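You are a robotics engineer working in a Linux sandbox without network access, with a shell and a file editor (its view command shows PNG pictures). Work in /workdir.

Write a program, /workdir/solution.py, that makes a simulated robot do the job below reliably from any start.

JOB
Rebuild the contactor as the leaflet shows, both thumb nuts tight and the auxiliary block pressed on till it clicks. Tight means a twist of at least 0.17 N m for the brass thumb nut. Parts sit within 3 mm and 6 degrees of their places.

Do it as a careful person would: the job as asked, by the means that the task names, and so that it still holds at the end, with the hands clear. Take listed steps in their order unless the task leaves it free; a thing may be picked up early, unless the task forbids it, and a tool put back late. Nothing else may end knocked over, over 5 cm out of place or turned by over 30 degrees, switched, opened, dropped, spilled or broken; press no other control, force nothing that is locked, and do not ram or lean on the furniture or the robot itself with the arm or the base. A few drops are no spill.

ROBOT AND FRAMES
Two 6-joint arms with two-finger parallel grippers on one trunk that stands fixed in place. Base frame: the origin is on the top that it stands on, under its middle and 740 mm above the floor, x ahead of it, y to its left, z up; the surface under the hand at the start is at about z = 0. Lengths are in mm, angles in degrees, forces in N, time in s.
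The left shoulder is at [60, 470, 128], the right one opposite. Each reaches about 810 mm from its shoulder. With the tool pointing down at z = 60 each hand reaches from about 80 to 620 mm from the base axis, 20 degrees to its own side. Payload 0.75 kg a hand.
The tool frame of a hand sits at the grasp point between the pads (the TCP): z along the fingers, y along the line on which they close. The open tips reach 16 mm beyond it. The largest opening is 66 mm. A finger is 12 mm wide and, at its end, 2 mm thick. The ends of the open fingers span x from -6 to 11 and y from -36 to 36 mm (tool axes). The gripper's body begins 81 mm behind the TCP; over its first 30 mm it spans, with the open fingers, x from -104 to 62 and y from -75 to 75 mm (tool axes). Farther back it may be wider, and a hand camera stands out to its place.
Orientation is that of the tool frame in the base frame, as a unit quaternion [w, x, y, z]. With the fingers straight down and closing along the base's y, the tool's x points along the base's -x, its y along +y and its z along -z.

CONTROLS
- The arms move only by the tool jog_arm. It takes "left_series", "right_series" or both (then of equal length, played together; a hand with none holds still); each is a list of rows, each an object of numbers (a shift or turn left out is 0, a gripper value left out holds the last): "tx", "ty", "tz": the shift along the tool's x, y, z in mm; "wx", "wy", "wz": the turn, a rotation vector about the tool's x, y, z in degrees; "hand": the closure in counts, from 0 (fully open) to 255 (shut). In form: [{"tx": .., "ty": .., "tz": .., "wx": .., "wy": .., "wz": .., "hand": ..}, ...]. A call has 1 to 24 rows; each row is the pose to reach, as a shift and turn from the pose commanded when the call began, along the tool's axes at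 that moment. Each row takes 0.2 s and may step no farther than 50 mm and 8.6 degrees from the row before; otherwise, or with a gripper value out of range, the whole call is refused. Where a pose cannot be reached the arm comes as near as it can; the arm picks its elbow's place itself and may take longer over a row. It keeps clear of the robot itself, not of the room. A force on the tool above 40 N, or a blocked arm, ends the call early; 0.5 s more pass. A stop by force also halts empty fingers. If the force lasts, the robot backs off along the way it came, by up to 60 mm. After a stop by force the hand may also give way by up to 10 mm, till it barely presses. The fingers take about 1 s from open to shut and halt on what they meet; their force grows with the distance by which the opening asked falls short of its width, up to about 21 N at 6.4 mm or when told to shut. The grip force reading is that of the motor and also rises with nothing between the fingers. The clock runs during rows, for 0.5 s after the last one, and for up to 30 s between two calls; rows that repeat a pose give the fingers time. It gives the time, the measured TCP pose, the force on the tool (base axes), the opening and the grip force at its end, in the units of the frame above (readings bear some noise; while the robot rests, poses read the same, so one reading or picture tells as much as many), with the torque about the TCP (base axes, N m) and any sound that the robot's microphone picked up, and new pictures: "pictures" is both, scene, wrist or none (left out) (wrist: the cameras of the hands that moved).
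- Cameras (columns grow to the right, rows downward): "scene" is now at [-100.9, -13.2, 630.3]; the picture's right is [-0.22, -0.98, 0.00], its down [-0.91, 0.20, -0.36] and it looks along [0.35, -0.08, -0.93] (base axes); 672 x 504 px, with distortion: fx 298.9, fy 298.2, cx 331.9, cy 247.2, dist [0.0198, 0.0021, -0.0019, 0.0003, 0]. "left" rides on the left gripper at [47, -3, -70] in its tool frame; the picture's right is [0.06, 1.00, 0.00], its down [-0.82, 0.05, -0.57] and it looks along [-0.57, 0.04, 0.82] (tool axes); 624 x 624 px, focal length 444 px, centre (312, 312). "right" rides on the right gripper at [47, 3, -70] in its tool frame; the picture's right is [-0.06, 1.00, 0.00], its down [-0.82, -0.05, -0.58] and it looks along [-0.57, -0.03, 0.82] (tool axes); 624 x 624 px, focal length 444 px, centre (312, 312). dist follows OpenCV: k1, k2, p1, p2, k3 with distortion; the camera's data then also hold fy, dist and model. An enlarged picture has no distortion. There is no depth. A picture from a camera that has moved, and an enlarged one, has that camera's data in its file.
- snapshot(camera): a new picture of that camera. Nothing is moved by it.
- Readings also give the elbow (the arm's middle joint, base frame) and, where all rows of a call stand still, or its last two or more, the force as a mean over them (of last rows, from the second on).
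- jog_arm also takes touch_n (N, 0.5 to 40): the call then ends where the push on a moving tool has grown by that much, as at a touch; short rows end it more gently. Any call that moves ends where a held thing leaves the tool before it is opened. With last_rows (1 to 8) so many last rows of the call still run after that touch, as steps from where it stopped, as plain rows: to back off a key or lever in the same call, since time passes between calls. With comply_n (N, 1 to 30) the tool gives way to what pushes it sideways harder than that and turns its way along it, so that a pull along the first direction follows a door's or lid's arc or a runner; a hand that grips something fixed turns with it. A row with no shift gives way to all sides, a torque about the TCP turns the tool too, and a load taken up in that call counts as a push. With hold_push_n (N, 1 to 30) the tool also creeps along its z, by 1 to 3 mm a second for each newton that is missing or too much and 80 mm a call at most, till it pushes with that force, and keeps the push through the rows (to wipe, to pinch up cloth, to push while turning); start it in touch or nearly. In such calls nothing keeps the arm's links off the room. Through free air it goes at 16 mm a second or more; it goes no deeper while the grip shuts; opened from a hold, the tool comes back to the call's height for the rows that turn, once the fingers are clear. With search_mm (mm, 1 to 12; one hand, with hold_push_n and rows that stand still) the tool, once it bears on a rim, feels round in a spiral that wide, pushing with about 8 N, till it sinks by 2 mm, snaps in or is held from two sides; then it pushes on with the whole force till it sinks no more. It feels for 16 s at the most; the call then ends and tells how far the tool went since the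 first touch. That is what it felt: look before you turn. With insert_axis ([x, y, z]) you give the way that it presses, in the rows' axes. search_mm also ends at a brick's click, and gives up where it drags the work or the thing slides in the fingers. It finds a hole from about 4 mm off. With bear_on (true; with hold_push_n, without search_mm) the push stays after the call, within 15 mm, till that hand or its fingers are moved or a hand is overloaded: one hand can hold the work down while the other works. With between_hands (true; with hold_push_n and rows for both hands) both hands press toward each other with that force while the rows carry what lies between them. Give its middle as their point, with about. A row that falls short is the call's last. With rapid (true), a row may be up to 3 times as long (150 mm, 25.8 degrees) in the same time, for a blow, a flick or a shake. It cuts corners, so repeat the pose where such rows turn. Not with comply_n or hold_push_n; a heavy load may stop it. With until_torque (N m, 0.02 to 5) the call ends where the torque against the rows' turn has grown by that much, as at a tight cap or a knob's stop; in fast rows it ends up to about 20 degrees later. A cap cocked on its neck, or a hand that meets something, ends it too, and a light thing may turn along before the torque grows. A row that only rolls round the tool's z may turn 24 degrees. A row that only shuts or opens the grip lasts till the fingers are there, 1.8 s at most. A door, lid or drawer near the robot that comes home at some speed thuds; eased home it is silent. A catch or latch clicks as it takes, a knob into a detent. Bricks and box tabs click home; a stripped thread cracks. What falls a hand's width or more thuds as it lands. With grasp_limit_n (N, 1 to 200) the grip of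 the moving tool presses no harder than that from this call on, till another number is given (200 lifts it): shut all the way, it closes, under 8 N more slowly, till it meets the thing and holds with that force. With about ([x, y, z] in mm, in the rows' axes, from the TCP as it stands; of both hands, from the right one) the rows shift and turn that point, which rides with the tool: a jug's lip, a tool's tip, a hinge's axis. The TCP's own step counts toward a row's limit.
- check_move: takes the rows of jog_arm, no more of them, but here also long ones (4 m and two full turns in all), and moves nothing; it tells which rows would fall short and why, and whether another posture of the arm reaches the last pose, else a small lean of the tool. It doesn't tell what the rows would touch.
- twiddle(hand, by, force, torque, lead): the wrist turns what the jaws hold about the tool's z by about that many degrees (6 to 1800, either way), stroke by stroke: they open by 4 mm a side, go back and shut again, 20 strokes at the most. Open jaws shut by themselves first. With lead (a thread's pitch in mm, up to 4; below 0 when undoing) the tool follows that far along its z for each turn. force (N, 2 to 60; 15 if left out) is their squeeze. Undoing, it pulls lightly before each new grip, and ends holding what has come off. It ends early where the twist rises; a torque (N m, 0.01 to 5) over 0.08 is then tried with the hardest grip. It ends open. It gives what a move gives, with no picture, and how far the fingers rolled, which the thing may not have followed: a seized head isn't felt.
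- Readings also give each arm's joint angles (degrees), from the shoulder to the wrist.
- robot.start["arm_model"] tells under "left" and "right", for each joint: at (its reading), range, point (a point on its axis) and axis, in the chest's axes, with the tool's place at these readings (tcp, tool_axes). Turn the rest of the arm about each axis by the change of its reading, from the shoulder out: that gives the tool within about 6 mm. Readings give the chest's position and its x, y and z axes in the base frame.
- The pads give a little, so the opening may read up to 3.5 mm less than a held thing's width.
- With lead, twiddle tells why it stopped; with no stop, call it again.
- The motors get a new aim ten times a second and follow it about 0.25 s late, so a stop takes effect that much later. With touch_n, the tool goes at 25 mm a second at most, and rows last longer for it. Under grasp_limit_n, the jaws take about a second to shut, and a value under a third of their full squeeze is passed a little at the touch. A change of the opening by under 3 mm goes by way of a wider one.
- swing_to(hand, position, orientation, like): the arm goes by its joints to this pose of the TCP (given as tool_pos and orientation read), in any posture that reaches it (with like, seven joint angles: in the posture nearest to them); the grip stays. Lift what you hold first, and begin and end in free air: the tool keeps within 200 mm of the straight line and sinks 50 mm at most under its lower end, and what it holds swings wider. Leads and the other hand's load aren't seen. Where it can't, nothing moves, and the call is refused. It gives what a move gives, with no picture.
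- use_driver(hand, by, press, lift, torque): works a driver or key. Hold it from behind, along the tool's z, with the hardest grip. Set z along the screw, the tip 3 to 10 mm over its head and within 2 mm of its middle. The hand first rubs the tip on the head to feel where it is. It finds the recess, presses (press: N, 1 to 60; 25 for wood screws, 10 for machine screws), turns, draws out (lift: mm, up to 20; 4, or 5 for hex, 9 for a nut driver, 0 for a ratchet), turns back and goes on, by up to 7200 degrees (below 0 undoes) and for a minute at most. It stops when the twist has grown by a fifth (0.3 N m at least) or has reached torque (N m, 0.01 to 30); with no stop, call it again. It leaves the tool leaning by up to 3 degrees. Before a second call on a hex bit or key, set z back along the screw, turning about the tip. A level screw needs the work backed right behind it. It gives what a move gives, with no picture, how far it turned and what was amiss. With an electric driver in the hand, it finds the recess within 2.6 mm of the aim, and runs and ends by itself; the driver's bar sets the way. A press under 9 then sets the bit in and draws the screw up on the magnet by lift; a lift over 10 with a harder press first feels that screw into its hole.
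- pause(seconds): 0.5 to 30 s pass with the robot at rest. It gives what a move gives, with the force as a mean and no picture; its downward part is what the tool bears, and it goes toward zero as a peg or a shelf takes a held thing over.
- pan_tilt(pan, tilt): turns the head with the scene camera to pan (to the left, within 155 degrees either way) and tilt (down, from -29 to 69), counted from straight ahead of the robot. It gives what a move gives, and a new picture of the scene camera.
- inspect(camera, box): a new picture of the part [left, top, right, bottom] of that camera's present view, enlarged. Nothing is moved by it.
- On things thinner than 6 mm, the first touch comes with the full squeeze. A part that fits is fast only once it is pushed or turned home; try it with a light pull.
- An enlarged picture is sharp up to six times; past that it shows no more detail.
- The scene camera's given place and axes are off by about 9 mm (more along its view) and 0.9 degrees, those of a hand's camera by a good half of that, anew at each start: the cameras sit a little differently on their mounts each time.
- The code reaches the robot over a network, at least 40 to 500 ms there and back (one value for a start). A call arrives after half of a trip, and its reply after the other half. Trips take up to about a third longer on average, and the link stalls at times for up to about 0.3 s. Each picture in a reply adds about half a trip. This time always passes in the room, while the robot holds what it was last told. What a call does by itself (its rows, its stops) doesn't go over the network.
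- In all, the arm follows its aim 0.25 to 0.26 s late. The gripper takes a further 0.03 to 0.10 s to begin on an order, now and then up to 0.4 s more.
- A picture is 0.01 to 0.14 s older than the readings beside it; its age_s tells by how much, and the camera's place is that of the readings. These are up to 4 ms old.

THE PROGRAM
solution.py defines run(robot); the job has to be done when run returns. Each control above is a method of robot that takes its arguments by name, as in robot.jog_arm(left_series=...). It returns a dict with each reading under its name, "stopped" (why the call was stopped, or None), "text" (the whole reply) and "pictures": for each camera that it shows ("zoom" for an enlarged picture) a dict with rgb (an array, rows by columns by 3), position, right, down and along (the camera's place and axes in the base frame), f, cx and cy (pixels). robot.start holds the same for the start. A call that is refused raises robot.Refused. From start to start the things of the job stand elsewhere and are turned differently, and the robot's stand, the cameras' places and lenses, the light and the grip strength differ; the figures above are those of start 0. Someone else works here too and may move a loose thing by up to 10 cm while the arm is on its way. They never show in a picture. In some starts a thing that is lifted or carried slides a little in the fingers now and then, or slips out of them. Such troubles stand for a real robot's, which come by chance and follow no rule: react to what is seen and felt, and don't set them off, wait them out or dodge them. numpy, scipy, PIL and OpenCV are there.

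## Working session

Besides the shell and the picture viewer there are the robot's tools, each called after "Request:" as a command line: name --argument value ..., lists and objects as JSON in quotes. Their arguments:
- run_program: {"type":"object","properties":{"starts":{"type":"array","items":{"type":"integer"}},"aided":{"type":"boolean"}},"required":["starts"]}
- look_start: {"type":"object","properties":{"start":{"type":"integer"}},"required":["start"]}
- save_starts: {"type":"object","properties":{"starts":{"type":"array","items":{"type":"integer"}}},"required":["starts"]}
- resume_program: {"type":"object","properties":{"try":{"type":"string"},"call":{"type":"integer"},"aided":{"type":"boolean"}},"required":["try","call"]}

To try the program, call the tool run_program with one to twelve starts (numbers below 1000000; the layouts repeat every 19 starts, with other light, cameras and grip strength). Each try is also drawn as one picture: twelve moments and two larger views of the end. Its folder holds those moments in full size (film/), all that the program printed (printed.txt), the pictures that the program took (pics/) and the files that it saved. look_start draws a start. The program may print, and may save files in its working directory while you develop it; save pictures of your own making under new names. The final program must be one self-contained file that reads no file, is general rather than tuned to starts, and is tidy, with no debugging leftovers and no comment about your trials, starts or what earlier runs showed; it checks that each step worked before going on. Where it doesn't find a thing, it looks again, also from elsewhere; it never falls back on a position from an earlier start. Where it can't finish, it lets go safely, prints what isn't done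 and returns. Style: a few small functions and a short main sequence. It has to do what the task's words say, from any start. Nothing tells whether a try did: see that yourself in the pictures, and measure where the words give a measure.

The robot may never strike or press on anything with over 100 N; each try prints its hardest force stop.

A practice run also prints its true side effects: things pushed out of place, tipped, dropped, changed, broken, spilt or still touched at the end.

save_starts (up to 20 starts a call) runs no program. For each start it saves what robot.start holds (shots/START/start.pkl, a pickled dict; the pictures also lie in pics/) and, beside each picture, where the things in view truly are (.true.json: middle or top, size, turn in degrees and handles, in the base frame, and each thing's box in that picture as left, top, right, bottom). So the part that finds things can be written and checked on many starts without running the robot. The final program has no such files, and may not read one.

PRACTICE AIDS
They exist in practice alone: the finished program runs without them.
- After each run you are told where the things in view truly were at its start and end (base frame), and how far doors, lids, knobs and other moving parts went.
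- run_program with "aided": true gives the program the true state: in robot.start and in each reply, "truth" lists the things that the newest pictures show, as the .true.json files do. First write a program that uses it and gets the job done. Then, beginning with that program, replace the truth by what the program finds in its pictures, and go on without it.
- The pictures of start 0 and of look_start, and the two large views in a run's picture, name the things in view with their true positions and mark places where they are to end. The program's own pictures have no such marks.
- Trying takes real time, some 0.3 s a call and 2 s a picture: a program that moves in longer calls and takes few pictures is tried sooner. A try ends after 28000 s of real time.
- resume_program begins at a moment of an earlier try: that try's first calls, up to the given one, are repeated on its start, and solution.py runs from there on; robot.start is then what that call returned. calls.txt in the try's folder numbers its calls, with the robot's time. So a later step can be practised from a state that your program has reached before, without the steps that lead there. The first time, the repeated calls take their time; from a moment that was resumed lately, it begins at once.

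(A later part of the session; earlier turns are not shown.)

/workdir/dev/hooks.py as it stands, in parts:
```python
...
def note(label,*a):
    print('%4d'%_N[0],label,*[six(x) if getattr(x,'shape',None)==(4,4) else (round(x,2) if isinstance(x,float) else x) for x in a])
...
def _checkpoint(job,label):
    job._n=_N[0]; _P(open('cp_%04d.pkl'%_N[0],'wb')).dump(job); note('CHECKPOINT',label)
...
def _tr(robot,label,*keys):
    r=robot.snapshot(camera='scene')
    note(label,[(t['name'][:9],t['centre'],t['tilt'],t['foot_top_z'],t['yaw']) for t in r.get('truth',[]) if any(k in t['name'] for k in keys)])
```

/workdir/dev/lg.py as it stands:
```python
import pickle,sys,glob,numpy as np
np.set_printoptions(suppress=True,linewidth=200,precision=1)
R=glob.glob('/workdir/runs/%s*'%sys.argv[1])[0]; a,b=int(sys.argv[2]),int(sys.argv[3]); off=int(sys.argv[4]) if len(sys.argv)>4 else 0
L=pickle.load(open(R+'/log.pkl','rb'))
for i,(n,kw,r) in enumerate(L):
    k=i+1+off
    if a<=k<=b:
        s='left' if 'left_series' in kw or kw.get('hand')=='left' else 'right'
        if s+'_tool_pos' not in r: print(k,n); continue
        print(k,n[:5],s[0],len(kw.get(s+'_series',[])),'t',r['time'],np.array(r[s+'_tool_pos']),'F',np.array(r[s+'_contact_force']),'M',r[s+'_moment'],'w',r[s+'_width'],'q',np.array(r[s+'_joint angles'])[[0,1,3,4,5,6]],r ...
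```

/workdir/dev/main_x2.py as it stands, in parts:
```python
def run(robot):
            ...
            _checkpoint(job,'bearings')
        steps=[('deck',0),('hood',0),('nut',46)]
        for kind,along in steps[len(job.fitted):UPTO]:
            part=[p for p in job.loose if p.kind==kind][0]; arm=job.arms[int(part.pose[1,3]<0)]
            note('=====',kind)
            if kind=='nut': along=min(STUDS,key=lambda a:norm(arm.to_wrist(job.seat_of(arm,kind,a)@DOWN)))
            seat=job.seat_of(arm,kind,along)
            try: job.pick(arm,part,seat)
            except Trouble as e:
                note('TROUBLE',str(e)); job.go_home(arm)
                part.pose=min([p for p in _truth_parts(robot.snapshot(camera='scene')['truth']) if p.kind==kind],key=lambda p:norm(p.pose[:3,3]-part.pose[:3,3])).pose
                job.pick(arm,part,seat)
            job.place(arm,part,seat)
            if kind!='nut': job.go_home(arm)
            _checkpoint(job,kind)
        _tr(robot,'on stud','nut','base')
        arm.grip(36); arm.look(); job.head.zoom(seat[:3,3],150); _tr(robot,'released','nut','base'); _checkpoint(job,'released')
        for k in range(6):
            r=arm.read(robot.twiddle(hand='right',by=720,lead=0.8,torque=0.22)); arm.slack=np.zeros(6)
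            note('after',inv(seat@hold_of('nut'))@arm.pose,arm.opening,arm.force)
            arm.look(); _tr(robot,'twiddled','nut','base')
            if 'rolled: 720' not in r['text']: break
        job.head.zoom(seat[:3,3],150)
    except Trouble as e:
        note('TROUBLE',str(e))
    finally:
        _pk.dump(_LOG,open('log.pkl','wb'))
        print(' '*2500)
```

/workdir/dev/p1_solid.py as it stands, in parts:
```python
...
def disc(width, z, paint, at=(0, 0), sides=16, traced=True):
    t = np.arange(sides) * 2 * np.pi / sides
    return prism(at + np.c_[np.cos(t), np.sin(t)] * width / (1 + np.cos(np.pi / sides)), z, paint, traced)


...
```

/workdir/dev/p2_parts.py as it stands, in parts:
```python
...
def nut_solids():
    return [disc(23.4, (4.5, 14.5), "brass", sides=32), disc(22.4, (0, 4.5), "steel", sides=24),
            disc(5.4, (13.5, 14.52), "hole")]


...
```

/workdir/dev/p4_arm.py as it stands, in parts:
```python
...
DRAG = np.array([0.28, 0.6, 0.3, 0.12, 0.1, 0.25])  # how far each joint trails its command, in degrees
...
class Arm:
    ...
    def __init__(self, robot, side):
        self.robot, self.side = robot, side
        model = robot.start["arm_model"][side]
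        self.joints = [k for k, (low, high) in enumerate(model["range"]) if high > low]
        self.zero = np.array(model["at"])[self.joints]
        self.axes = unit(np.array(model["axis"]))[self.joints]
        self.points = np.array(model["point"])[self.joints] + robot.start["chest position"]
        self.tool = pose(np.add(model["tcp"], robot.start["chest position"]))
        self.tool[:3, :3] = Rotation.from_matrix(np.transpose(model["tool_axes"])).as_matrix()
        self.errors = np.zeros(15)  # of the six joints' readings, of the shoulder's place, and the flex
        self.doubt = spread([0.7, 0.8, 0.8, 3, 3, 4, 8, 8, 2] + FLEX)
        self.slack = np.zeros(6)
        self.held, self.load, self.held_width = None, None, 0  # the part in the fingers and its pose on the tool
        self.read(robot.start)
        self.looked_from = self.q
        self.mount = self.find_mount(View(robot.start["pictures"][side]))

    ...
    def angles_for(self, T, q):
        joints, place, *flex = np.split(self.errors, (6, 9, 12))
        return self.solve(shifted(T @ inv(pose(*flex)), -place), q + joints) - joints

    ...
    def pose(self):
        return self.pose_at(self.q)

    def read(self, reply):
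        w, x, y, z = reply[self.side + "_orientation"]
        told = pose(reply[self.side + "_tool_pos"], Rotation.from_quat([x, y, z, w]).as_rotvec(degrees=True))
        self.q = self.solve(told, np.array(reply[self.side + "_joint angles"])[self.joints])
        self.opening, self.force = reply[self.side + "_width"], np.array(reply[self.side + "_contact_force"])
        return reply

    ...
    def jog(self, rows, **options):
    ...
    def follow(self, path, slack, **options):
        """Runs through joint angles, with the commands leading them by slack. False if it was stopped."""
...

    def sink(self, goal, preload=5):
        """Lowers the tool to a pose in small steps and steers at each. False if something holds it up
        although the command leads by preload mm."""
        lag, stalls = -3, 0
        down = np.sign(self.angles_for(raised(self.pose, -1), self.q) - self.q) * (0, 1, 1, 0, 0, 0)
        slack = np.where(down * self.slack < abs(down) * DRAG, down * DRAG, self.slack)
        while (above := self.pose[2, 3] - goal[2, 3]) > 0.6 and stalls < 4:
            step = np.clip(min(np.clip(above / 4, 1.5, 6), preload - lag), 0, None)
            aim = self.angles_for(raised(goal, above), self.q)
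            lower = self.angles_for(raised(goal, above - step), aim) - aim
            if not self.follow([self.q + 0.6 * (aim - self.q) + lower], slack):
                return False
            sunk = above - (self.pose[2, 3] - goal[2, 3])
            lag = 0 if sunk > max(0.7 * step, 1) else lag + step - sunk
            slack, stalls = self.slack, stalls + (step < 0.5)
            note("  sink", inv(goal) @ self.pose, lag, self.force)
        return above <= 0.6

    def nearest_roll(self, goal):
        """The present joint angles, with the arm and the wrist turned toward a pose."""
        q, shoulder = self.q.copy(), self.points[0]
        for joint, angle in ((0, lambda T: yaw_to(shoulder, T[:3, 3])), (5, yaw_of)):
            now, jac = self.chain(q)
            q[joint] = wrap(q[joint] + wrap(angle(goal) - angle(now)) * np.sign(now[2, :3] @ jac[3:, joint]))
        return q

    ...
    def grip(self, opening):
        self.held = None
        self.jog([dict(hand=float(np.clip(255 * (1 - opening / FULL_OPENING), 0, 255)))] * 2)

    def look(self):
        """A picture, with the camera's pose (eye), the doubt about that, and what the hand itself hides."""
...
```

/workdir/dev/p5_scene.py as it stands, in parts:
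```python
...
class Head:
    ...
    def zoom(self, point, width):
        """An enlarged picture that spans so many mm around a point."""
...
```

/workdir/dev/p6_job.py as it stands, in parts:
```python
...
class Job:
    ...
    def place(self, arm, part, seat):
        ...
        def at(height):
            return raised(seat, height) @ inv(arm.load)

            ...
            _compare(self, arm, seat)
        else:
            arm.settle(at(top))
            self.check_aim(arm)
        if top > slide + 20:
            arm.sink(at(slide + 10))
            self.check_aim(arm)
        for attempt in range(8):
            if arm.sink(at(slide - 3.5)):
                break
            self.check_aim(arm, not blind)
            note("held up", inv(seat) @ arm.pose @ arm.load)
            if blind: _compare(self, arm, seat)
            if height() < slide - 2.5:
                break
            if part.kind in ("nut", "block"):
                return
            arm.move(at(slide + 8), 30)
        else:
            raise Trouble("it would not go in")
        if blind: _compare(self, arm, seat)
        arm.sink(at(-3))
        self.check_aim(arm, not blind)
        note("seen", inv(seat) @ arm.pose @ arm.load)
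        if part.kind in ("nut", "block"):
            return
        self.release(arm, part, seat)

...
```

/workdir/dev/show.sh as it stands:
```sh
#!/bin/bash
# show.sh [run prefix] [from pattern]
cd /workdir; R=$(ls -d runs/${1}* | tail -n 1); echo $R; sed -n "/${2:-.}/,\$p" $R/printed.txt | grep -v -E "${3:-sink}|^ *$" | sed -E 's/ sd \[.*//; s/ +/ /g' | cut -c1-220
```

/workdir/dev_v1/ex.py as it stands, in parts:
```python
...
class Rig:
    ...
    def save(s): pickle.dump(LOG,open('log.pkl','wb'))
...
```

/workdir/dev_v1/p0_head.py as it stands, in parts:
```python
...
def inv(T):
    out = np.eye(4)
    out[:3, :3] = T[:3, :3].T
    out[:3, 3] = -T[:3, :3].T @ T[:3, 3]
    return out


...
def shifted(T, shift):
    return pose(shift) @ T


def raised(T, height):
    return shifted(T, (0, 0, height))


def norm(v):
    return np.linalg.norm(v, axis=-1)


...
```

```bash
cd /workdir; ls runs/018_start3 runs/018_start3/pics | head -80; cat runs/018_start3/printed.txt | grep -v -E "^ *$" | tail -n 60 | cut -c1-260; python3 -c "
import json
t=json.load(open('shots/3/pics/'+[f for f in __import__('os').listdir('shots/3/pics') if 'scene.true' in f][0]))
for x in t['things']: print(x)
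"
```

```text
runs/018_start3:
calls.txt
cp_0020.pkl
cp_0088.pkl
cp_0148.pkl
cp_0182.pkl
cp_0187.pkl
film
film.png
fits
log.pkl
pics
printed.txt
solution.py

runs/018_start3/pics:
000_left.json
000_left.png
000_right.json
000_right.png
000_scene.json
000_scene.png
001_scene.json
001_scene.png
008_zoom.json
008_zoom.png
010_left.json
010_left.png
013_left.json
013_left.png
015_left.json
015_left.png
020_right.json
020_right.png
022_right.json
022_right.png
025_right.json
025_right.png
029_right.json
029_right.png
033_right.json
033_right.png
051_right.json
051_right.png
060_right.json
060_right.png
065_zoom.json
065_zoom.png
079_zoom.json
079_zoom.png
101_right.json
101_right.png
107_right.json
107_right.png
111_right.json
111_right.png
113_right.json
113_right.png
139_right.json
139_right.png
143_right.json
143_right.png
146_zoom.json
146_zoom.png
153_zoom.json
153_zoom.png
169_right.json
169_right.png
175_right.json
175_right.png
179_right.json
179_right.png
181_right.json
181_right.png
197_right.json
197_right.png
201_right.json
201_right.png
214_right.json
214_right.png
 137   sink [-0.77  0.83 -3.8   0.13 -0.11 -0.13] 4.72 [-1.3 -0.3  3.5]
 138   sink [-0.73  0.83 -3.61  0.13 -0.11 -0.13] 4.8 [-1.7  0.6  4.4]
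 139   sink [-0.72  0.83 -3.51  0.13 -0.11 -0.12] 4.9 [-2.  -1.7  5.2]
 140   sink [-0.72  0.83 -3.51  0.13 -0.11 -0.12] 5.0 [-2.7 -3.9  4.3]
 141   sink [-0.72  0.83 -3.51  0.04 -0.04 -0.12] 5.0 [-2.7 -3.7  3.7]
 142    fit hood 0.68 [ 0.   -0.05  0.01 -0.04 -0.38  0.03] sd [0.04 0.03 0.02 0.12 0.04 0.02] 0.2s
 142 load [-2.44 -0.23 -1.28  0.68  0.16 -0.03]
 142 seen [-0.12 -0.82  0.54 -0.02 -0.31  0.18]
 147    fit base 0.87 [ 1.31 -0.81 -0.51 -0.39 -0.26  0.1 ] sd [0.09 0.03 0.07 0.02 0.06 0.03] 0.3s
 147    fit hood 0.84 [ 0.7   0.8   0.09  0.17  0.31 -0.3 ] sd [0.07 0.08 0.08 0.25 0.08 0.04] 0.2s
 147 seated [ 0.58 -0.01  0.63  0.15 -0.   -0.12] 0.84
 148 CHECKPOINT hood
 148 ===== nut
 148 lean [0. 0. 0. 0. 0. 0.]
 150    fit nut 0.84 [-1.06  0.94 -1.94 -0.03 -0.01  1.6 ] sd [0.13 0.09 0.31 0.33 0.3  1.58] 0.2s
 152    fit nut 0.66 [ 0.46 -0.72  1.04 -0.12 -0.15  0.08] sd [0.13 0.07 0.2  0.31 0.29 0.94] 0.1s
 154   sink [ -0.54  -0.33 -16.4    0.08  -0.17   0.05] -1.35 [-0.2  0.3  2.1]
 155   sink [  0.39  -0.27 -12.9    0.17  -0.08   0.4 ] 0 [0.2 0.2 1.8]
 156   sink [  0.11  -0.3  -10.7    0.17   0.09   0.41] 0 [-0.6  0.5  2.1]
 157   sink [-0.52  0.44 -8.73 -0.3   0.21 -0.06] 0 [-1.2  0.9  1.7]
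 158   sink [-0.61  0.39 -6.26 -0.27 -0.11 -0.05] 0 [-0.8  0.8  1.7]
 159   sink [ 0.2  -1.1  -5.12  0.04  0.23 -0.05] 0 [0.5 0.3 1.9]
 160   sink [-0.38 -0.82 -3.94  0.14 -0.17 -0.04] 0 [1.  1.2 1.7]
 161   sink [ 1.22 -1.06 -2.64  0.15 -0.17 -0.03] 0 [0.4 1.1 2.1]
 162   sink [ 1.06  0.13 -0.74  0.06  0.08 -0.02] 0 [0.8 0.4 1.1]
 163   sink [ 0.28  0.32  0.96  0.14  0.16 -0.01] 0 [1.4 0.5 2.2]
 163 grip [-0.28 -0.33 -0.96 -0.14 -0.16  0.01]
 167    fit nut 0.49 [-0.84  0.45 -1.41 -0.03 -0.18 -0.46] sd [0.13 0.1  0.17 0.46 0.35 1.28] 0.1s
 167 held 22.5 [-1.19 -0.5   0.45 -0.17  0.02  0.48]
 170    fit nut 0.5 [ 0.12 -0.04 -0.01 -0.63  0.   -0.27] sd [0.12 0.1  0.17 0.49 0.3  1.28] 0.1s
 170 load [-1.07 -0.69  0.46 -0.8   0.01  0.75]
 170    fit base 0.72 [ 0.41  0.65  0.22 -0.04  0.03 -0.1 ] sd [0.03 0.03 0.1  0.03 0.03 0.03] 0.5s
 171   sink [ -1.82  -0.17 -12.64  -0.61   0.39   0.18] 0 [0.7 2.2 1.8]
 172   sink [-1.38 -2.09 -5.46 -0.05  0.28  0.37] 0 [1.4 4.6 1. ]
 173   sink [ 0.08 -2.53 -1.42  0.13  0.6   0.63] 0 [2.6 6.2 3.3]
 174   sink [ 0.08 -2.54 -1.44  0.11  0.28  0.64] 1.52 [0.6 5.4 4.2]
 175   sink [ 0.01 -2.42 -1.38  0.09 -0.21  0.34] 2.95 [3.2 5.2 5.2]
 176   sink [-0.07 -2.3  -1.37  0.17 -0.3   0.34] 4.45 [2.3 5.4 4.8]
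 177   sink [ 0.1  -2.03 -1.48  0.17 -0.3   0.34] 5.1 [1.4 0.4 1.3]
 178   sink [ 0.57 -1.2  -1.68  0.1  -0.05  0.24] 5.29 [ 1.9 -1.   1.1]
 179   sink [ 0.73  2.88 -1.55  0.01 -0.12 -0.23] 5.11 [ 0.  -0.1  1. ]
 180   sink [ 2.35  3.78 -1.75 -0.13  0.37 -0.33] 5.29 [-1.2 -7.3 -2.4]
 181   sink [ 0.9   3.67 -1.74 -0.12  0.52 -0.67] 5.28 [-2.6 -7.5 -2.1]
 182    fit nut 0.5 [-0.07 -0.09 -0.07 -0.02 -0.09 -0.22] sd [0.12 0.1  0.17 0.48 0.32 1.26] 0.1s
 182 load [-1.18 -0.61  0.53 -0.82  0.1   0.96]
 182    fit base 0.71 [ 0.13 -0.28 -0.12 -0.07 -0.01  0.01] sd [0.03 0.03 0.08 0.03 0.02 0.03] 0.4s
 182 held up [ 0.68 -3.63 10.33 -0.08 -0.58  0.43]
 182 CHECKPOINT nut
 183 TEXT taken
 183 on stud [('contactor', [159.0, 59.0, 57.0], 0, [0.0, 113.0], -75.0), ('brass thu', [167.0, 14.0, 121.0], 3, [113.0, 130.0], -103.0), ('brass thu', [124.0, -296.0, 18.0], 0, [10.0, 25.0], -86.0)]
 184 TEXT heard: thud
 187 TEXT taken
 187 released [('contactor', [159.0, 59.0, 57.0], 0, [0.0, 113.0], -75.0), ('brass thu', [347.0, -26.0, 12.0], 90, [-4.0, 28.0], -100.0), ('brass thu', [124.0, -296.0, 18.0], 0, [10.0, 25.0], -86.0)]
 187 CHECKPOINT released
 188 STOPPED twiddle the jaws are shut, and hold nothing
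 188 TEXT fingers rolled: 0.0
 188 TEXT strokes: 0
 188 after [  0.48   4.83 -10.51   0.47   0.09  -1.31] 0.5 [-0.9 -3.   0. ]
 190 TEXT taken
 190 twiddled [('contactor', [159.0, 59.0, 57.0], 0, [0.0, 113.0], -75.0), ('brass thu', [347.0, -26.0, 12.0], 90, [-4.0, 28.0], -100.0), ('brass thu', [124.0, -296.0, 18.0], 0, [10.0, 25.0], -86.0)]
{'name': 'contactor base', 'centre': [158.0, 60.0, 57.0], 'size': [160.0, 120.0, 113.0], 'yaw': -75.0, 'tilt': 0, 'foot_top_z': [0.0, 113.0], 'box': [306, 219, 385, 275]}
{'name': 'iron core', 'centre': [40.0, 226.0, 28.0], 'size': [66.0, 18.0, 36.0], 'yaw': -84.0, 'tilt': 0, 'foot_top_z': [10.0, 46.0], 'box': [231, 272, 270, 288]}
{'name': 'yellow coil', 'centre': [112.0, 219.0, 21.0], 'size': [45.0, 48.0, 22.0], 'yaw': -98.0, 'tilt': 0, 'foot_top_z': [10.0, 32.0], 'box': [250, 235, 280, 264]}
{'name': 'red armature', 'centre': [188.0, 231.0, 31.0], 'size': [82.0, 22.0, 42.0], 'yaw': -94.0, 'tilt': 0, 'foot_top_z': [10.0, 52.0], 'box': [251, 206, 289, 226]}
{'name': 'brown contact deck', 'centre': [70.0, -180.0, 16.0], 'size': [112.0, 56.0, 12.0], 'yaw': -90.0, 'tilt': 0, 'foot_top_z': [10.0, 22.0], 'box': [426, 288, 488, 328]}
{'name': 'grey arc hood', 'centre': [160.0, -185.0, 25.0], 'size': [112.0, 43.0, 29.0], 'yaw': -97.0, 'tilt': 0, 'foot_top_z': [10.0, 39.0], 'box': [432, 245, 495, 284]}
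{'name': 'copper contact bridge', 'centre': [41.0, 322.0, 15.0], 'size': [11.0, 34.0, 9.0], 'yaw': -85.0, 'tilt': 0, 'foot_top_z': [10.0, 19.0], 'box': [203, 264, 213, 282]}
{'name': 'copper contact bridge', 'centre': [113.0, 322.0, 15.0], 'size': [11.0, 34.0, 9.0], 'yaw': -102.0, 'tilt': 0, 'foot_top_z': [10.0, 19.0], 'box': [213, 233, 227, 250]}
{'name': 'copper contact bridge', 'centre': [185.0, 321.0, 15.0], 'size': [11.0, 34.0, 9.0], 'yaw': -81.0, 'tilt': 0, 'foot_top_z': [10.0, 19.0], 'box': [227, 205, 235, 220]}
{'name': 'brass thumb nut', 'centre': [63.0, -282.0, 18.0], 'size': [24.0, 24.0, 15.0], 'yaw': -93.0, 'tilt': 0, 'foot_top_z': [10.0, 25.0], 'box': [505, 315, 520, 329]}
{'name': 'brass thumb nut', 'centre': [125.0, -285.0, 18.0], 'size': [24.0, 24.0, 15.0], 'yaw': -93.0, 'tilt': 0, 'foot_top_z': [10.0, 25.0], 'box': [507, 284, 522, 297]}
{'name': 'white auxiliary block', 'centre': [205.0, -281.0, 27.0], 'size': [32.0, 42.0, 32.0], 'yaw': -85.0, 'tilt': 0, 'foot_top_z': [11.0, 43.0], 'box': [503, 240, 527, 263]}
{'name': 'magnet board', 'centre': [113.0, 274.0, 5.0], 'size': [200.0, 230.0, 10.0], 'yaw': -90.0, 'tilt': 0, 'foot_top_z': [0.0, 10.0], 'box': [178, 193, 300, 309]}
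{'name': 'housing board', 'centre': [136.0, -216.0, 9.0], 'size': [200.0, 230.0, 18.0], 'yaw': -93.0, 'tilt': 0, 'foot_top_z': [0.0, 18.0], 'box': [416, 220, 530, 351]}
{'name': 'contactor leaflet', 'centre': [461.0, 98.0, 133.0], 'size': [420.0, 193.0, 265.0], 'yaw': -95.0, 'tilt': 0, 'foot_top_z': [0.0, 265.0], 'box': [256, -13, 486, 185]}
```

View /workdir/start0/pics/000_scene.png

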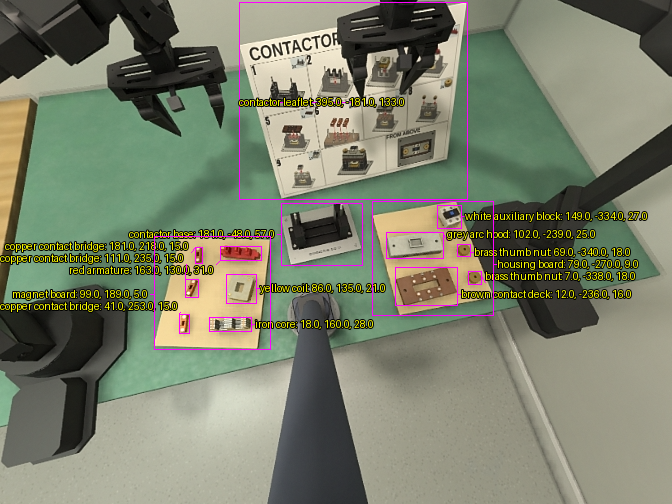

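```bash
cd /workdir; ls runs/018_start3/pics | grep png | tail -n 12; ls runs/018_start3/fits | grep jpg | tail -n 8; python3 mont.py /tmp/m.png 3 520 runs/018_start3/fits/0150.jpg runs/018_start3/fits/0152.jpg runs/018_start3/fits/0167.jpg runs/018_start3/fits/0170.jpg runs/018_start3/fits/0182.jpg; cat mont.py; cat runs/018_start3/calls.txt | tail -n 30 | cut -c1-200
```

```text
179_right.png
181_right.png
197_right.png
201_right.png
214_right.png
215_scene.png
217_right.png
218_zoom.png
219_scene.png
221_right.png
222_scene.png
223_zoom.png
0127.jpg
0142.jpg
0147.jpg
0150.jpg
0152.jpg
0167.jpg
0170.jpg
0182.jpg
import sys
from PIL import Image, ImageDraw
def mont(files,out,cols=3,size=None):
    ims=[Image.open(f).convert('RGB') for f in files]
    if size: ims=[i.resize((size,int(size*i.height/i.width)),Image.LANCZOS) for i in ims]
    w=max(i.width for i in ims);h=max(i.height for i in ims)
    W=Image.new('RGB',(w*cols,h*((len(ims)+cols-1)//cols)))
    for k,im in enumerate(ims):
        ImageDraw.Draw(im).text((3,3),files[k].split('/')[-1],fill=(255,255,0))
        W.paste(im,(w*(k%cols),h*(k//cols)))
    W.save(out)
if __name__=='__main__':
    mont(sys.argv[4:],sys.argv[1],int(sys.argv[2]),int(sys.argv[3]) or None)
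162 232.6 s jog_arm
163 233.6 s jog_arm
164 235.0 s jog_arm
165 239.9 s jog_arm
166 241.8 s jog_arm
167 242.7 s jog_arm
168 245.8 s jog_arm
169 248.2 s jog_arm
170 249.2 s jog_arm
171 251.0 s jog_arm
172 252.0 s jog_arm
173 253.1 s jog_arm
174 254.1 s jog_arm
175 255.1 s jog_arm
176 256.1 s jog_arm
177 257.1 s jog_arm
178 258.1 s jog_arm
179 259.1 s jog_arm
180 260.1 s jog_arm
181 261.1 s jog_arm
182 262.2 s jog_arm
183 263.2 s snapshot
184 264.8 s jog_arm
185 265.8 s jog_arm
186 266.2 s inspect
187 266.6 s snapshot
188 270.5 s twiddle
189 271.5 s jog_arm
190 271.9 s snapshot
191 272.3 s inspect
```

View /tmp/m.png

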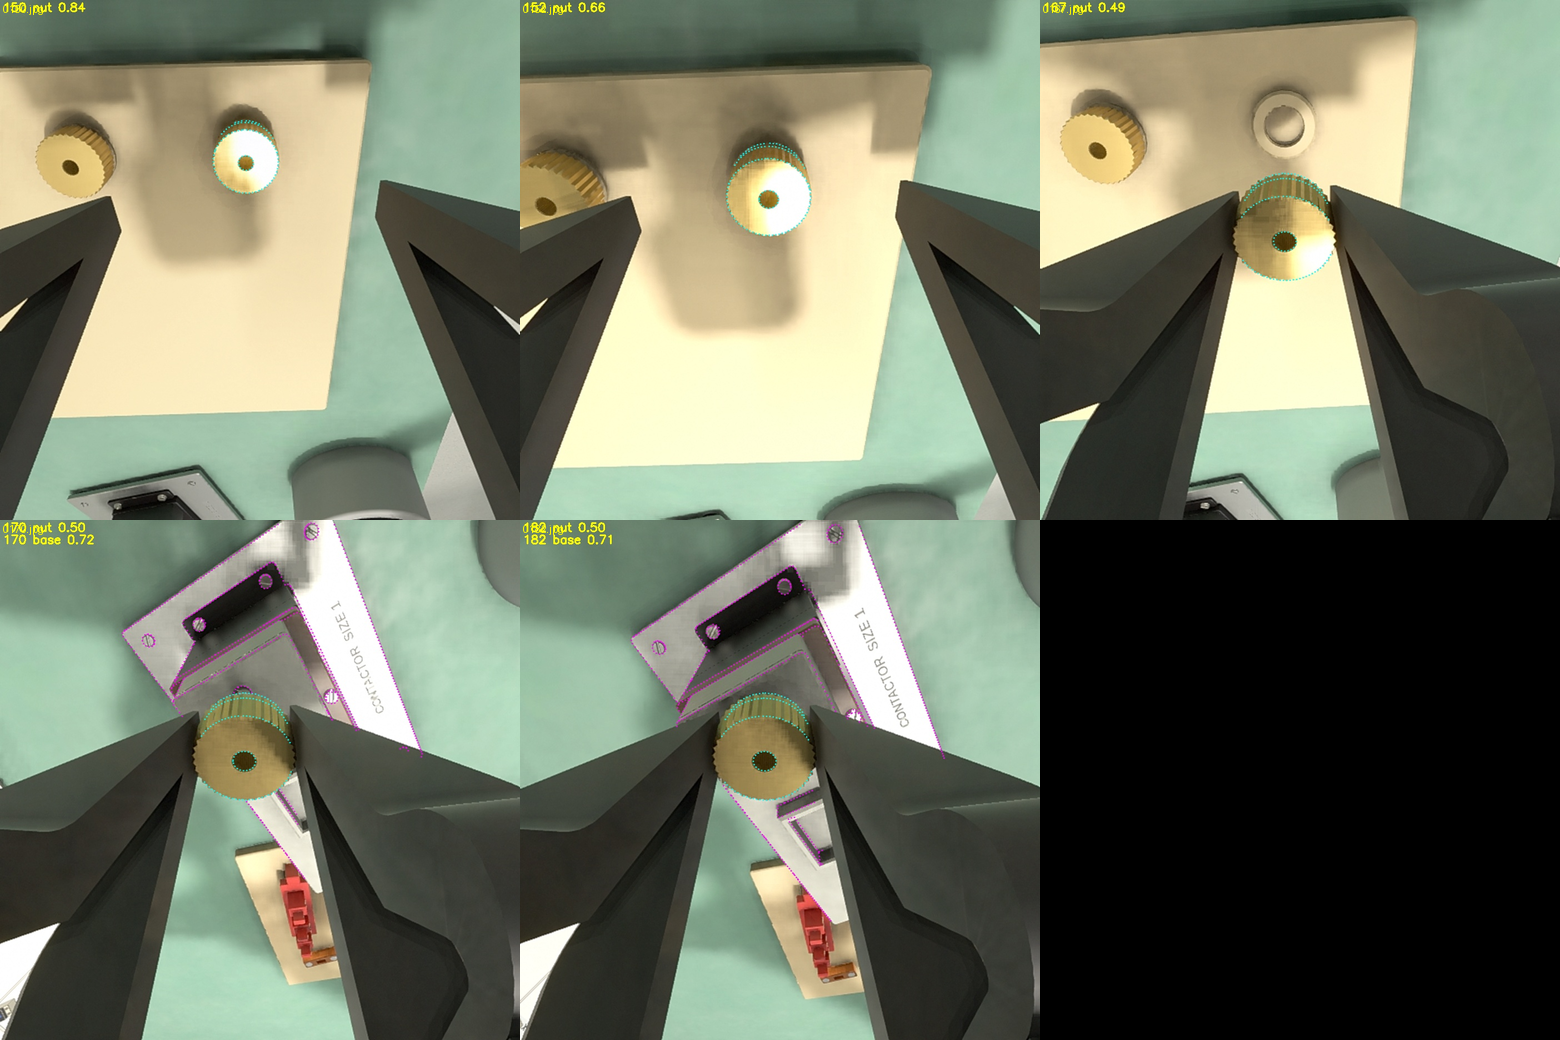

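```bash
cd /workdir; ls runs/018_start3/pics | grep png | tr '\n' ' '; python3 -c "
from PIL import Image
a=Image.open('runs/018_start3/pics/197_right.png').crop((200,60,400,360)).resize((700,1050),Image.LANCZOS)
b=Image.open('runs/018_start3/pics/218_zoom.png'); print(b.size)
W=Image.new('RGB',(1400,1050)); W.paste(a,(0,0)); W.paste(b,(700,0)); W.paste(Image.open('runs/018_start3/pics/217_right.png').resize((540,540)),(700,508)); W.save('/tmp/m.png')"
```

```text
000_left.png 000_right.png 000_scene.png 001_scene.png 008_zoom.png 010_left.png 013_left.png 015_left.png 020_right.png 022_right.png 025_right.png 029_right.png 033_right.png 051_right.png 060_right.png 065_zoom.png 079_zoom.png 101_right.png 107_right.png 111_right.png 113_right.png 139_right.png 143_right.png 146_zoom.png 153_zoom.png 169_right.png 175_right.png 179_right.png 181_right.png 197_right.png 201_right.png 214_right.png 215_scene.png 217_right.png 218_zoom.png 219_scene.png 221_right.png 222_scene.png 223_zoom.png (672, 506)
```

View /tmp/m.png

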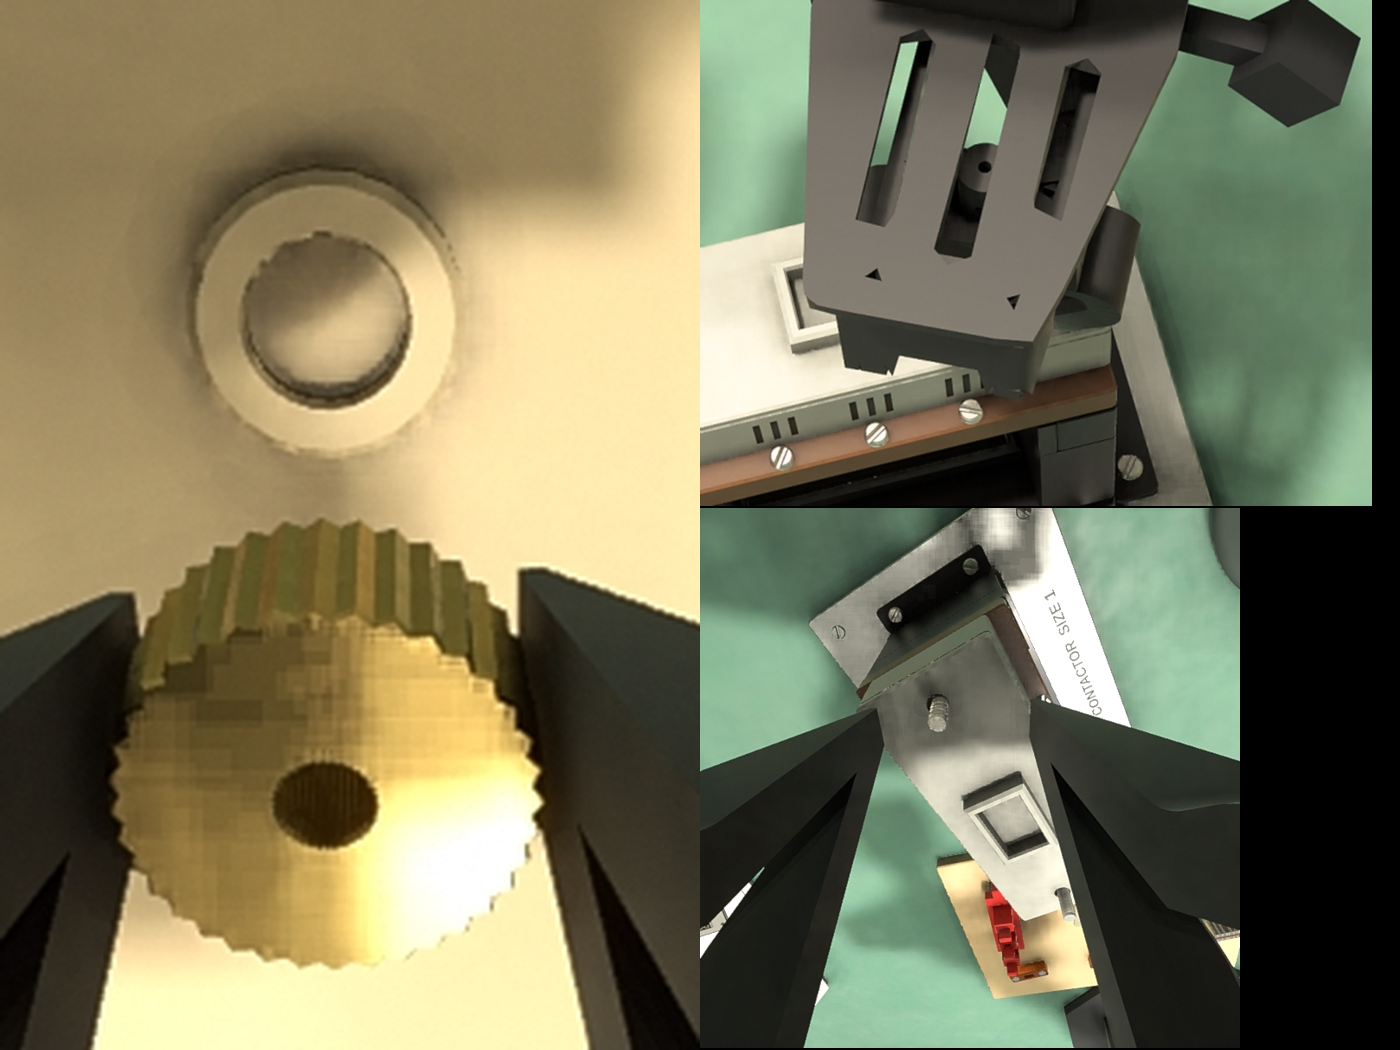

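```bash
cd /workdir; python3 - <<'E'
import pickle
s=pickle.load(open('shots/3/start.pkl','rb'))
print(s['arm_model']['right']['range'], s['arm_model']['right']['at'])
import re
p=open('dev/p2_parts.py').read()
p=p.replace('''disc(22.4, (0, 4.5), "steel", sides=24),
            disc(5.4, (13.5, 14.52), "hole")]''','''disc(14, (0, 4.5), "brass", traced=False),
            disc(5.4, (13.5, 14.52), "hole")]''')
open('dev/p2_parts.py','w').write(p)
p=open('dev/p4_arm.py').read()
a=p.index('    def sink('); b=p.index('    def nearest_roll')
p=p[:a]+'''    def sink(self, goal, preload=5, within=99.0, play=0.0):
        """Lowers the tool to a pose in small steps and steers at each, except for the first mm of play.
        It waits where it is farther aside than a funnel that ends within so many mm of the pose.
        False if something holds it up although the command leads by preload mm."""
        lag, stalls, waits = -3, 0, 0
        down = np.sign(self.angles_for(raised(self.pose, -1), self.q) - self.q) * (0, 1, 1, 0, 0, 0)
        slack = np.where(down * self.slack < abs(down) * DRAG, down * DRAG, self.slack)
        while stalls < 3:
            *aside, above = self.pose[:3, 3] - goal[:3, 3]
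            wait = norm(aside) > within + 0.2 * max(above, 0) and waits < 12
            if above < 0.6 and not wait:
                return True
            step = 0 if wait else max(min(np.clip(above / 4, 1.5, 6), preload - lag), 0)
            target = shifted(goal, (*np.multiply(aside, min(1, play / norm(aside))), above))
            aim = self.angles_for(target, self.q)
            lower = self.angles_for(raised(target, -step), aim) - aim
            if not self.follow([self.q + (0.6 if wait or lag < 2.5 else 0) * (aim - self.q) + lower], slack):
                return False
            sunk = above - (self.pose[2, 3] - goal[2, 3])
            lag = 0 if sunk > max(0.7 * step, 1) else lag + step - sunk
            slack, stalls, waits = self.slack, stalls + (step < 0.5 and not wait), waits + wait
            note("  sink", inv(goal) @ self.pose, lag, self.force, wait)
        return False

'''+p[b:]
open('dev/p4_arm.py','w').write(p)
p=open('dev/p6_job.py').read()
p=p.replace('''            if arm.sink(at(slide - 3.5)):
                break''','''            arm.sink(at(slide + 2.5), within=0.6)
            if arm.sink(at(slide - 3.5), play=0.3):
                break''').replace("arm.sink(at(-3))","arm.sink(at(-3), play=1)")
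open('dev/p6_job.py','w').write(p)
p=open('dev/main_x2.py').read()
a=p.index("        _tr(robot,'on stud'"); b=p.index("    except Trouble as e:\n        note('TROUBLE',str(e))\n    finally")
p=p[:a]+'''        _tr(robot,'on stud','nut','base')
        def where(l): note(l,inv(seat)@arm.pose@arm.load,arm.opening,arm.force,arm.q[5]); _tr(robot,l,'nut','base')
        arm.jog([dict(tx=0)]*3,hold_push_n=5,search_mm=3); where('searched')
        arm.jog([dict(wz=-20*k) for k in range(1,8)],hold_push_n=3); where('back')
        arm.jog([dict(wz=15*k) for k in range(1,19)],hold_push_n=3); where('forth')
        _checkpoint(job,'turned')
        arm.jog([dict(wz=0)]); arm.grip(36); arm.look(); where('released')
        for k in range(8):
            r=arm.read(robot.twiddle(hand=arm.side,by=720,lead=0.8,torque=0.22)); arm.slack=np.zeros(6)
            arm.look(); where('twiddled')
            if 'rolled: 720' not in r['text']: break
        job.head.zoom(seat[:3,3],150)
'''+p[b:]
open('dev/main_x3.py','w').write(p)
E
./build.sh dev/main_x3.py
```

```text
[[-175.0, 175.0], [-104.0, 70.0], [0.0, 0.0], [2.0, 178.0], [-175.0, 175.0], [-105.0, 126.0], [-175.0, 175.0]] [0.08, -3.72, 0.0, 99.36, -0.11, 85.51, 0.3]
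```

Request:
run_program --starts '[3]' --aided true

```text
start 3: the program ran to its end; ended at 300 s after 202 calls; force stops 0; side effects: none; picture: runs/019_start3/film.png
truly, at the start (base frame, mm): contactor base middle [158.0, 60.0, 57.0], turned -75.0 degrees; iron core middle [40.0, 226.0, 28.0], turned -84.0 degrees; yellow coil middle [112.0, 219.0, 21.0], turned -98.0 degrees; red armature middle [188.0, 231.0, 31.0], turned -94.0 degrees; brown contact deck middle [70.0, -180.0, 16.0], turned -90.0 degrees; grey arc hood middle [160.0, -185.0, 25.0], turned -97.0 degrees; copper contact bridge middle [41.0, 322.0, 15.0], turned -85.0 degrees; copper contact bridge middle [113.0, 322.0, 15.0], turned -102.0 degrees; copper contact bridge middle [185.0, 321.0, 15.0], turned -81.0 degrees; brass thumb nut middle [63.0, -282.0, 18.0], turned -93.0 degrees; brass thumb nut middle [125.0, -285.0, 18.0], turned -93.0 degrees; white auxiliary block middle [205.0, -281.0, 27.0], turned -85.0 degrees; magnet board middle [113.0, 274.0, 5.0], turned -90.0 degrees; housing board middle [136.0, -216.0, 9.0], turned -93.0 degrees; contactor leaflet middle [461.0, 98.0, 133.0], turned -95.0 degrees
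truly, at the end (base frame, mm): contactor base middle [140.0, 67.0, 57.0], turned -76.0 degrees; iron core middle [40.0, 226.0, 28.0], turned -84.0 degrees; yellow coil middle [112.0, 219.0, 21.0], turned -98.0 degrees; red armature middle [188.0, 231.0, 31.0], turned -94.0 degrees; brown contact deck middle [140.0, 67.0, 76.0], turned -76.0 degrees; grey arc hood middle [140.0, 67.0, 95.0], turned -76.0 degrees; copper contact bridge middle [41.0, 322.0, 15.0], turned -85.0 degrees; copper contact bridge middle [113.0, 322.0, 15.0], turned -102.0 degrees; copper contact bridge middle [185.0, 321.0, 15.0], turned -81.0 degrees; brass thumb nut middle [152.0, 22.0, 114.0], turned -137.0 degrees; brass thumb nut middle [125.0, -293.0, 18.0], turned -91.0 degrees; white auxiliary block middle [205.0, -286.0, 27.0], turned -82.0 degrees; magnet board middle [113.0, 274.0, 5.0], turned -90.0 degrees; housing board middle [134.0, -224.0, 9.0], turned -91.0 degrees; contactor leaflet middle [461.0, 98.0, 133.0], turned -95.0 degrees
```

```bash
cd /workdir; dev/show.sh 0 "===== nut" "zzz" | tail -n 75
```

```text
runs/019_start3
 155 ===== nut
 155 lean [0. 0. 0. 0. 0. 0.]
 157 fit nut 0.93 [-0.65 1.14 -1.4 -0.04 -0.18 1.77]
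 159 fit nut 0.78 [ 0.46 -0.7 0.81 -0.14 -0.22 0.39]
 161 sink [ -0.21 -0.92 -15.85 0.13 -0.24 0.31] 0 [0.4 0.7 2.4] False
 162 sink [ -0.17 1.15 -13.26 -0.19 0.06 -0.25] 0 [-0.3 0.1 1.1] False
 163 sink [ -0.56 0.95 -12.05 -0.11 0.15 -0.24] 0.79 [-0.1 0.4 1.6] False
 164 sink [ -0.45 -0.37 -10.24 0.22 0.01 0.17] 0 [0.7 1.5 0.9] False
 165 sink [-0.45 1.08 -8.47 -0.17 0.07 0.19] 0 [-1.1 -0.4 1.4] False
 166 sink [-0.67 0.23 -6.27 -0.24 0.14 0.2 ] 0 [-0.4 1.2 1.4] False
 167 sink [ 0.55 -1.59 -4.45 0.25 0. 0.21] 0 [2. 1.7 1.1] False
 168 sink [-0.1 -0.09 -2.76 0.26 0.01 -0.11] 0 [0.2 0.5 1.8] False
 169 sink [-0.71 1.45 -1.71 -0.2 -0.34 -0.09] 0.45 [-1.3 1.1 1.5] False
 170 sink [-0.21 1.12 0.19 -0.2 -0.18 -0.08] 0 [-0.8 1.2 2.6] False
 170 grip [ 0.21 -1.12 -0.2 0.2 0.18 0.08]
 174 fit nut 0.74 [ 0.64 0.32 1.92 -0.82 -3.28 0.31]
 174 held 22.6 [-0.33 -0.53 -2.08 -0.63 3.46 -0.22]
 177 fit nut 0.75 [ 0.3 -0.15 0.21 -0.42 -0.53 -0.04]
 177 load [-0.24 -0.53 -2.29 -1.04 3.99 -0.17]
 177 fit base 0.73 [-0.7 0.21 0.46 0.11 0.18 0. ]
 178 sink [-1.7 -1.17 -5.69 -0.4 0.91 0.47] 0 [-0.3 4.9 0.5] False
 179 sink [-0.02 -1.09 1.72 -0.24 0.9 0.5 ] 0 [ 1.6 6. -0.1] False
 180 sink [ 0.19 -1.32 2.3 -0.03 0.48 0.25] -0.59 [1.5 7.2 1.1] True
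 181 sink [ 0.19 -1.32 2.29 -0.03 0.32 0.26] -0.58 [1.1 6. 0.6] True
 182 sink [ 0.29 -1.35 2.28 0.04 0.07 0.36] -0.58 [0.9 6.9 1.5] True
 183 sink [ 0.21 -1.23 2.18 0.04 0.07 0.36] -0.48 [0.6 5.9 0.1] True
 184 sink [ 0.33 -1.15 2.27 0.02 0.06 -0.21] -0.58 [ 1.2 5. -0.2] True
 185 sink [ 0.36 -0.22 2.45 0.02 0.06 -0.3 ] -0.78 [ 1.4 4.9 -0.3] True
 186 sink [ 0.03 -0.13 -3.04 0.17 -0.1 -0.3 ] -2.0 [0.3 0.2 4.6] False
 187 sink [ 0.01 -0.23 -3.03 0.17 -0.1 -0.3 ] -0.5 [ 0.5 -2.6 5.3] False
 188 sink [ 0.04 -0.13 -2.84 0.17 -0.1 -0.3 ] 0.8 [-1.2 -1.1 6.5] False
 189 sink [ 0.23 -0.18 -2.78 -0.14 -0.08 0.06] 2.22 [ 0.2 -2.8 9.4] False
 190 sink [ 0.49 -0.02 0.42 -0.13 0.08 -0.03] 0 [ 0.1 -2.1 2.8] False
 191 sink [-0.22 0.02 -9.15 -0.12 0.24 -0.02] -2.15 [ 0.1 -0.7 10.9] False
 192 sink [-0.23 0.01 -9.16 -0.21 0.16 -0.02] 0.15 [ 0.4 -1.8 10.7] False
 193 sink [-0.29 0.13 -9.17 0. -0.41 -0.01] 2.45 [-1.3 -3.1 12.9] False
 194 sink [-0.28 0.13 -9.07 0.01 -0.41 0.09] 4.64 [ 0.3 -5.3 14.4] False
 195 sink [-0.28 0.12 -9.08 -0. -0.58 0.09] 5.01 [-0.6 -3.7 15.2] False
 196 sink [-0.37 0.14 -9.07 0.07 -0.66 -0. ] 5.01 [-1.9 -3.6 14.7] False
 197 sink [-0.37 0.14 -9.07 0.07 -0.66 -0. ] 5.01 [-0.7 -4.8 15.5] False
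 198 fit nut 0.72 [ 0.71 0.02 0.42 0.09 -2.1 0.46]
 198 load [-0.31 -0.53 -2.7 -0.96 6.09 -0.65]
 198 fit base 0.76 [-0.46 -0.4 -0.1 0.15 0.03 0.09]
 198 seen [ 0.8 0.43 6.56 0.05 -1.51 0.38]
 198 CHECKPOINT nut
 199 TEXT taken
 199 on stud [('contactor', [158.0, 61.0, 57.0], 0, [0.0, 113.0], -75.0), ('brass thu', [170.0, 16.0, 114.0], 0, [107.0, 122.0], -104.0), ('brass thu', [125.0, -293.0, 18.0], 0, [10.0, 25.0], -91.0)]
 200 TEXT the right tool went since the first touch: [0.0, -1.3, -0.8]
 200 searched [ 2.49 1.06 5.91 0.16 -1.91 -2.11] 22.3 [ 1.7 -6.4 5. ] 8.6
 201 TEXT taken
 201 searched [('contactor', [159.0, 59.0, 57.0], 0, [0.0, 113.0], -76.0), ('brass thu', [170.0, 14.0, 114.0], 0, [107.0, 122.0], -108.0), ('brass thu', [125.0, -293.0, 18.0], 0, [10.0, 25.0], -91.0)]
 202 STOPPED jog_arm stopped in row 6 (right hand): the held thing left the tool; the commanded pose is now the measured one
 202 TROUBLE the nut left the fingers
```

```bash
cd /workdir; python3 dev/lg.py 019 170 174; python3 dev/lg.py 019 197 202; python3 - <<'E'
import pickle
L=pickle.load(open('/workdir/runs/019_start3/log.pkl','rb'))
print(L[199][2]['text'][-900:]); print(L[201][2]['text'])
E
```

```text
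170 jog_a r 1 t 241.3 [  70.7 -282.7   30.6] F [-0.8  1.2  2.6] M [-0.03, 0.01, -0.06] w 35.1 q [ 87.8 -17.1 149.5  -1.3  48.4   3.7] 
171 jog_a r 2 t 242.7 [  70.5 -282.9   29.9] F [-1.   0.9  2. ] M [0.05, -0.07, -0.12] w 23.3 q [ 87.7 -16.9 149.5  -1.2  48.4   3.7] 
172 jog_a r 20 t 247.6 [  72.7 -285.2   40.9] F [ 0.6 -0.3 -8. ] M [0.01, 0.03, -0.04] w 23.3 q [ 87.3 -19.3 148.7  -1.4  51.7   3.5] 
173 jog_a r 5 t 249.4 [  72.4 -285.7   79.5] F [-0.1  0.4 -3.6] M [0.03, -0.03, -0.01] w 22.6 q [ 87.4 -25.8 144.7  -1.3  61.5   3.6] 
174 jog_a r 1 t 250.4 [  72.4 -285.5   79.7] F [ 0.5  0.3 -3.1] M [0.05, -0.07, -0.02] w 22.6 q [ 87.4 -25.8 144.6  -1.3  61.6   3.6] 
197 jog_a r 1 t 277.9 [175.3  14.  127.1] F [-0.7 -4.8 15.5] M [-0.16, 0.15, 0.06] w 22.6 q [77.6 26.4 72.  -2.7 77.7  6. ] 
198 jog_a r 1 t 278.9 [175.3  14.  127. ] F [-0.7 -5.  15.4] M [-0.21, 0.14, 0.05] w 22.6 q [77.6 26.4 72.  -2.7 77.6  6. ] 
199 snapshot
200 jog_a r 3 t 297.1 [175.6  12.4 126.4] F [ 1.7 -6.4  5. ] M [0.13, 0.09, -0.07] w 22.3 q [77.7 26.5 72.  -3.1 78.   8.6] 
201 snapshot
202 jog_a r 7 t 299.6 [175.3  13.3 123.9] F [0.2 2.4 1.5] M [-0.03, 0.0, 0.05] w 0.0 q [ 77.8  26.8  72.   -3.2  77.8 -77.7] stopped in row 6 (right hand): the held thing left the tool; the commanded pose is now the measured one
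: [197.1, 271.0, 203.2]
left_orientation: [-0.008, 0.727, 0.687, 0.023]
left_contact_force: [-0.2, 0.1, 0.7]
left_mean force: [0.08, -0.02, -0.03]
left_moment: [-0.01, 0.02, 0.01]
left_width: 65.9
left_finger_force: 0.0
left_joint angles: [57.4, -21.1, 0.0, 116.2, -2.4, 86.3, -35.6]
left_elbow: [32.4, 514.2, 428.9]
right_tool_pos: [175.6, 12.4, 126.4]
right_orientation: [0.04, -0.57, 0.82, 0.002]
right_contact_force: [1.7, -6.4, 5.0]
right_mean force: [0.63, -0.83, 6.72]
right_moment: [0.13, 0.09, -0.07]
right_width: 22.3
right_finger_force: 32.7
right_joint angles: [77.7, 26.5, 0.0, 72.0, -3.1, 78.0, 8.6]
right_elbow: [99.9, -288.5, 369.0]
right joints allow a turn about the tool's z of: [160.0, -180.0]
the right tool went since the first touch: [0.0, -1.3, -0.8]
chest position: [0.1, 0.1, 128.0]
chest axes: [[1.0, 0.0, 0.0], [0.0, 1.0, 0.0], [0.0, 0.0, 1.0]]
head pan, tilt: [0.0, 68.0]
time: 299.6
left_tool_pos: [197.1, 271.0, 203.2]
left_orientation: [-0.008, 0.727, 0.687, 0.023]
left_contact_force: [1.0, 0.0, 0.3]
left_moment: [0.0, -0.01, 0.0]
left_width: 65.9
left_finger_force: 0.1
left_joint angles: [57.4, -21.1, 0.0, 116.2, -2.4, 86.3, -35.6]
left_elbow: [32.4, 514.2, 428.9]
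right_tool_pos: [175.3, 13.3, 123.9]
right_orientation: [-0.03, 0.977, -0.207, 0.027]
right_contact_force: [0.2, 2.4, 1.5]
right_moment: [-0.03, 0.0, 0.05]
right_width: 0.0
right_finger_force: 25.8
right_joint angles: [77.8, 26.8, 0.0, 72.0, -3.2, 77.8, -77.7]
right_elbow: [102.7, -285.6, 365.1]
right joints allow a turn about the tool's z of: [250.0, -90.0]
chest position: [0.1, 0.1, 128.0]
chest axes: [[1.0, 0.0, 0.0], [0.0, 1.0, 0.0], [0.0, 0.0, 1.0]]
head pan, tilt: [0.0, 68.0]
stopped in row 6 (right hand): the held thing left the tool; the commanded pose is now the measured one
```

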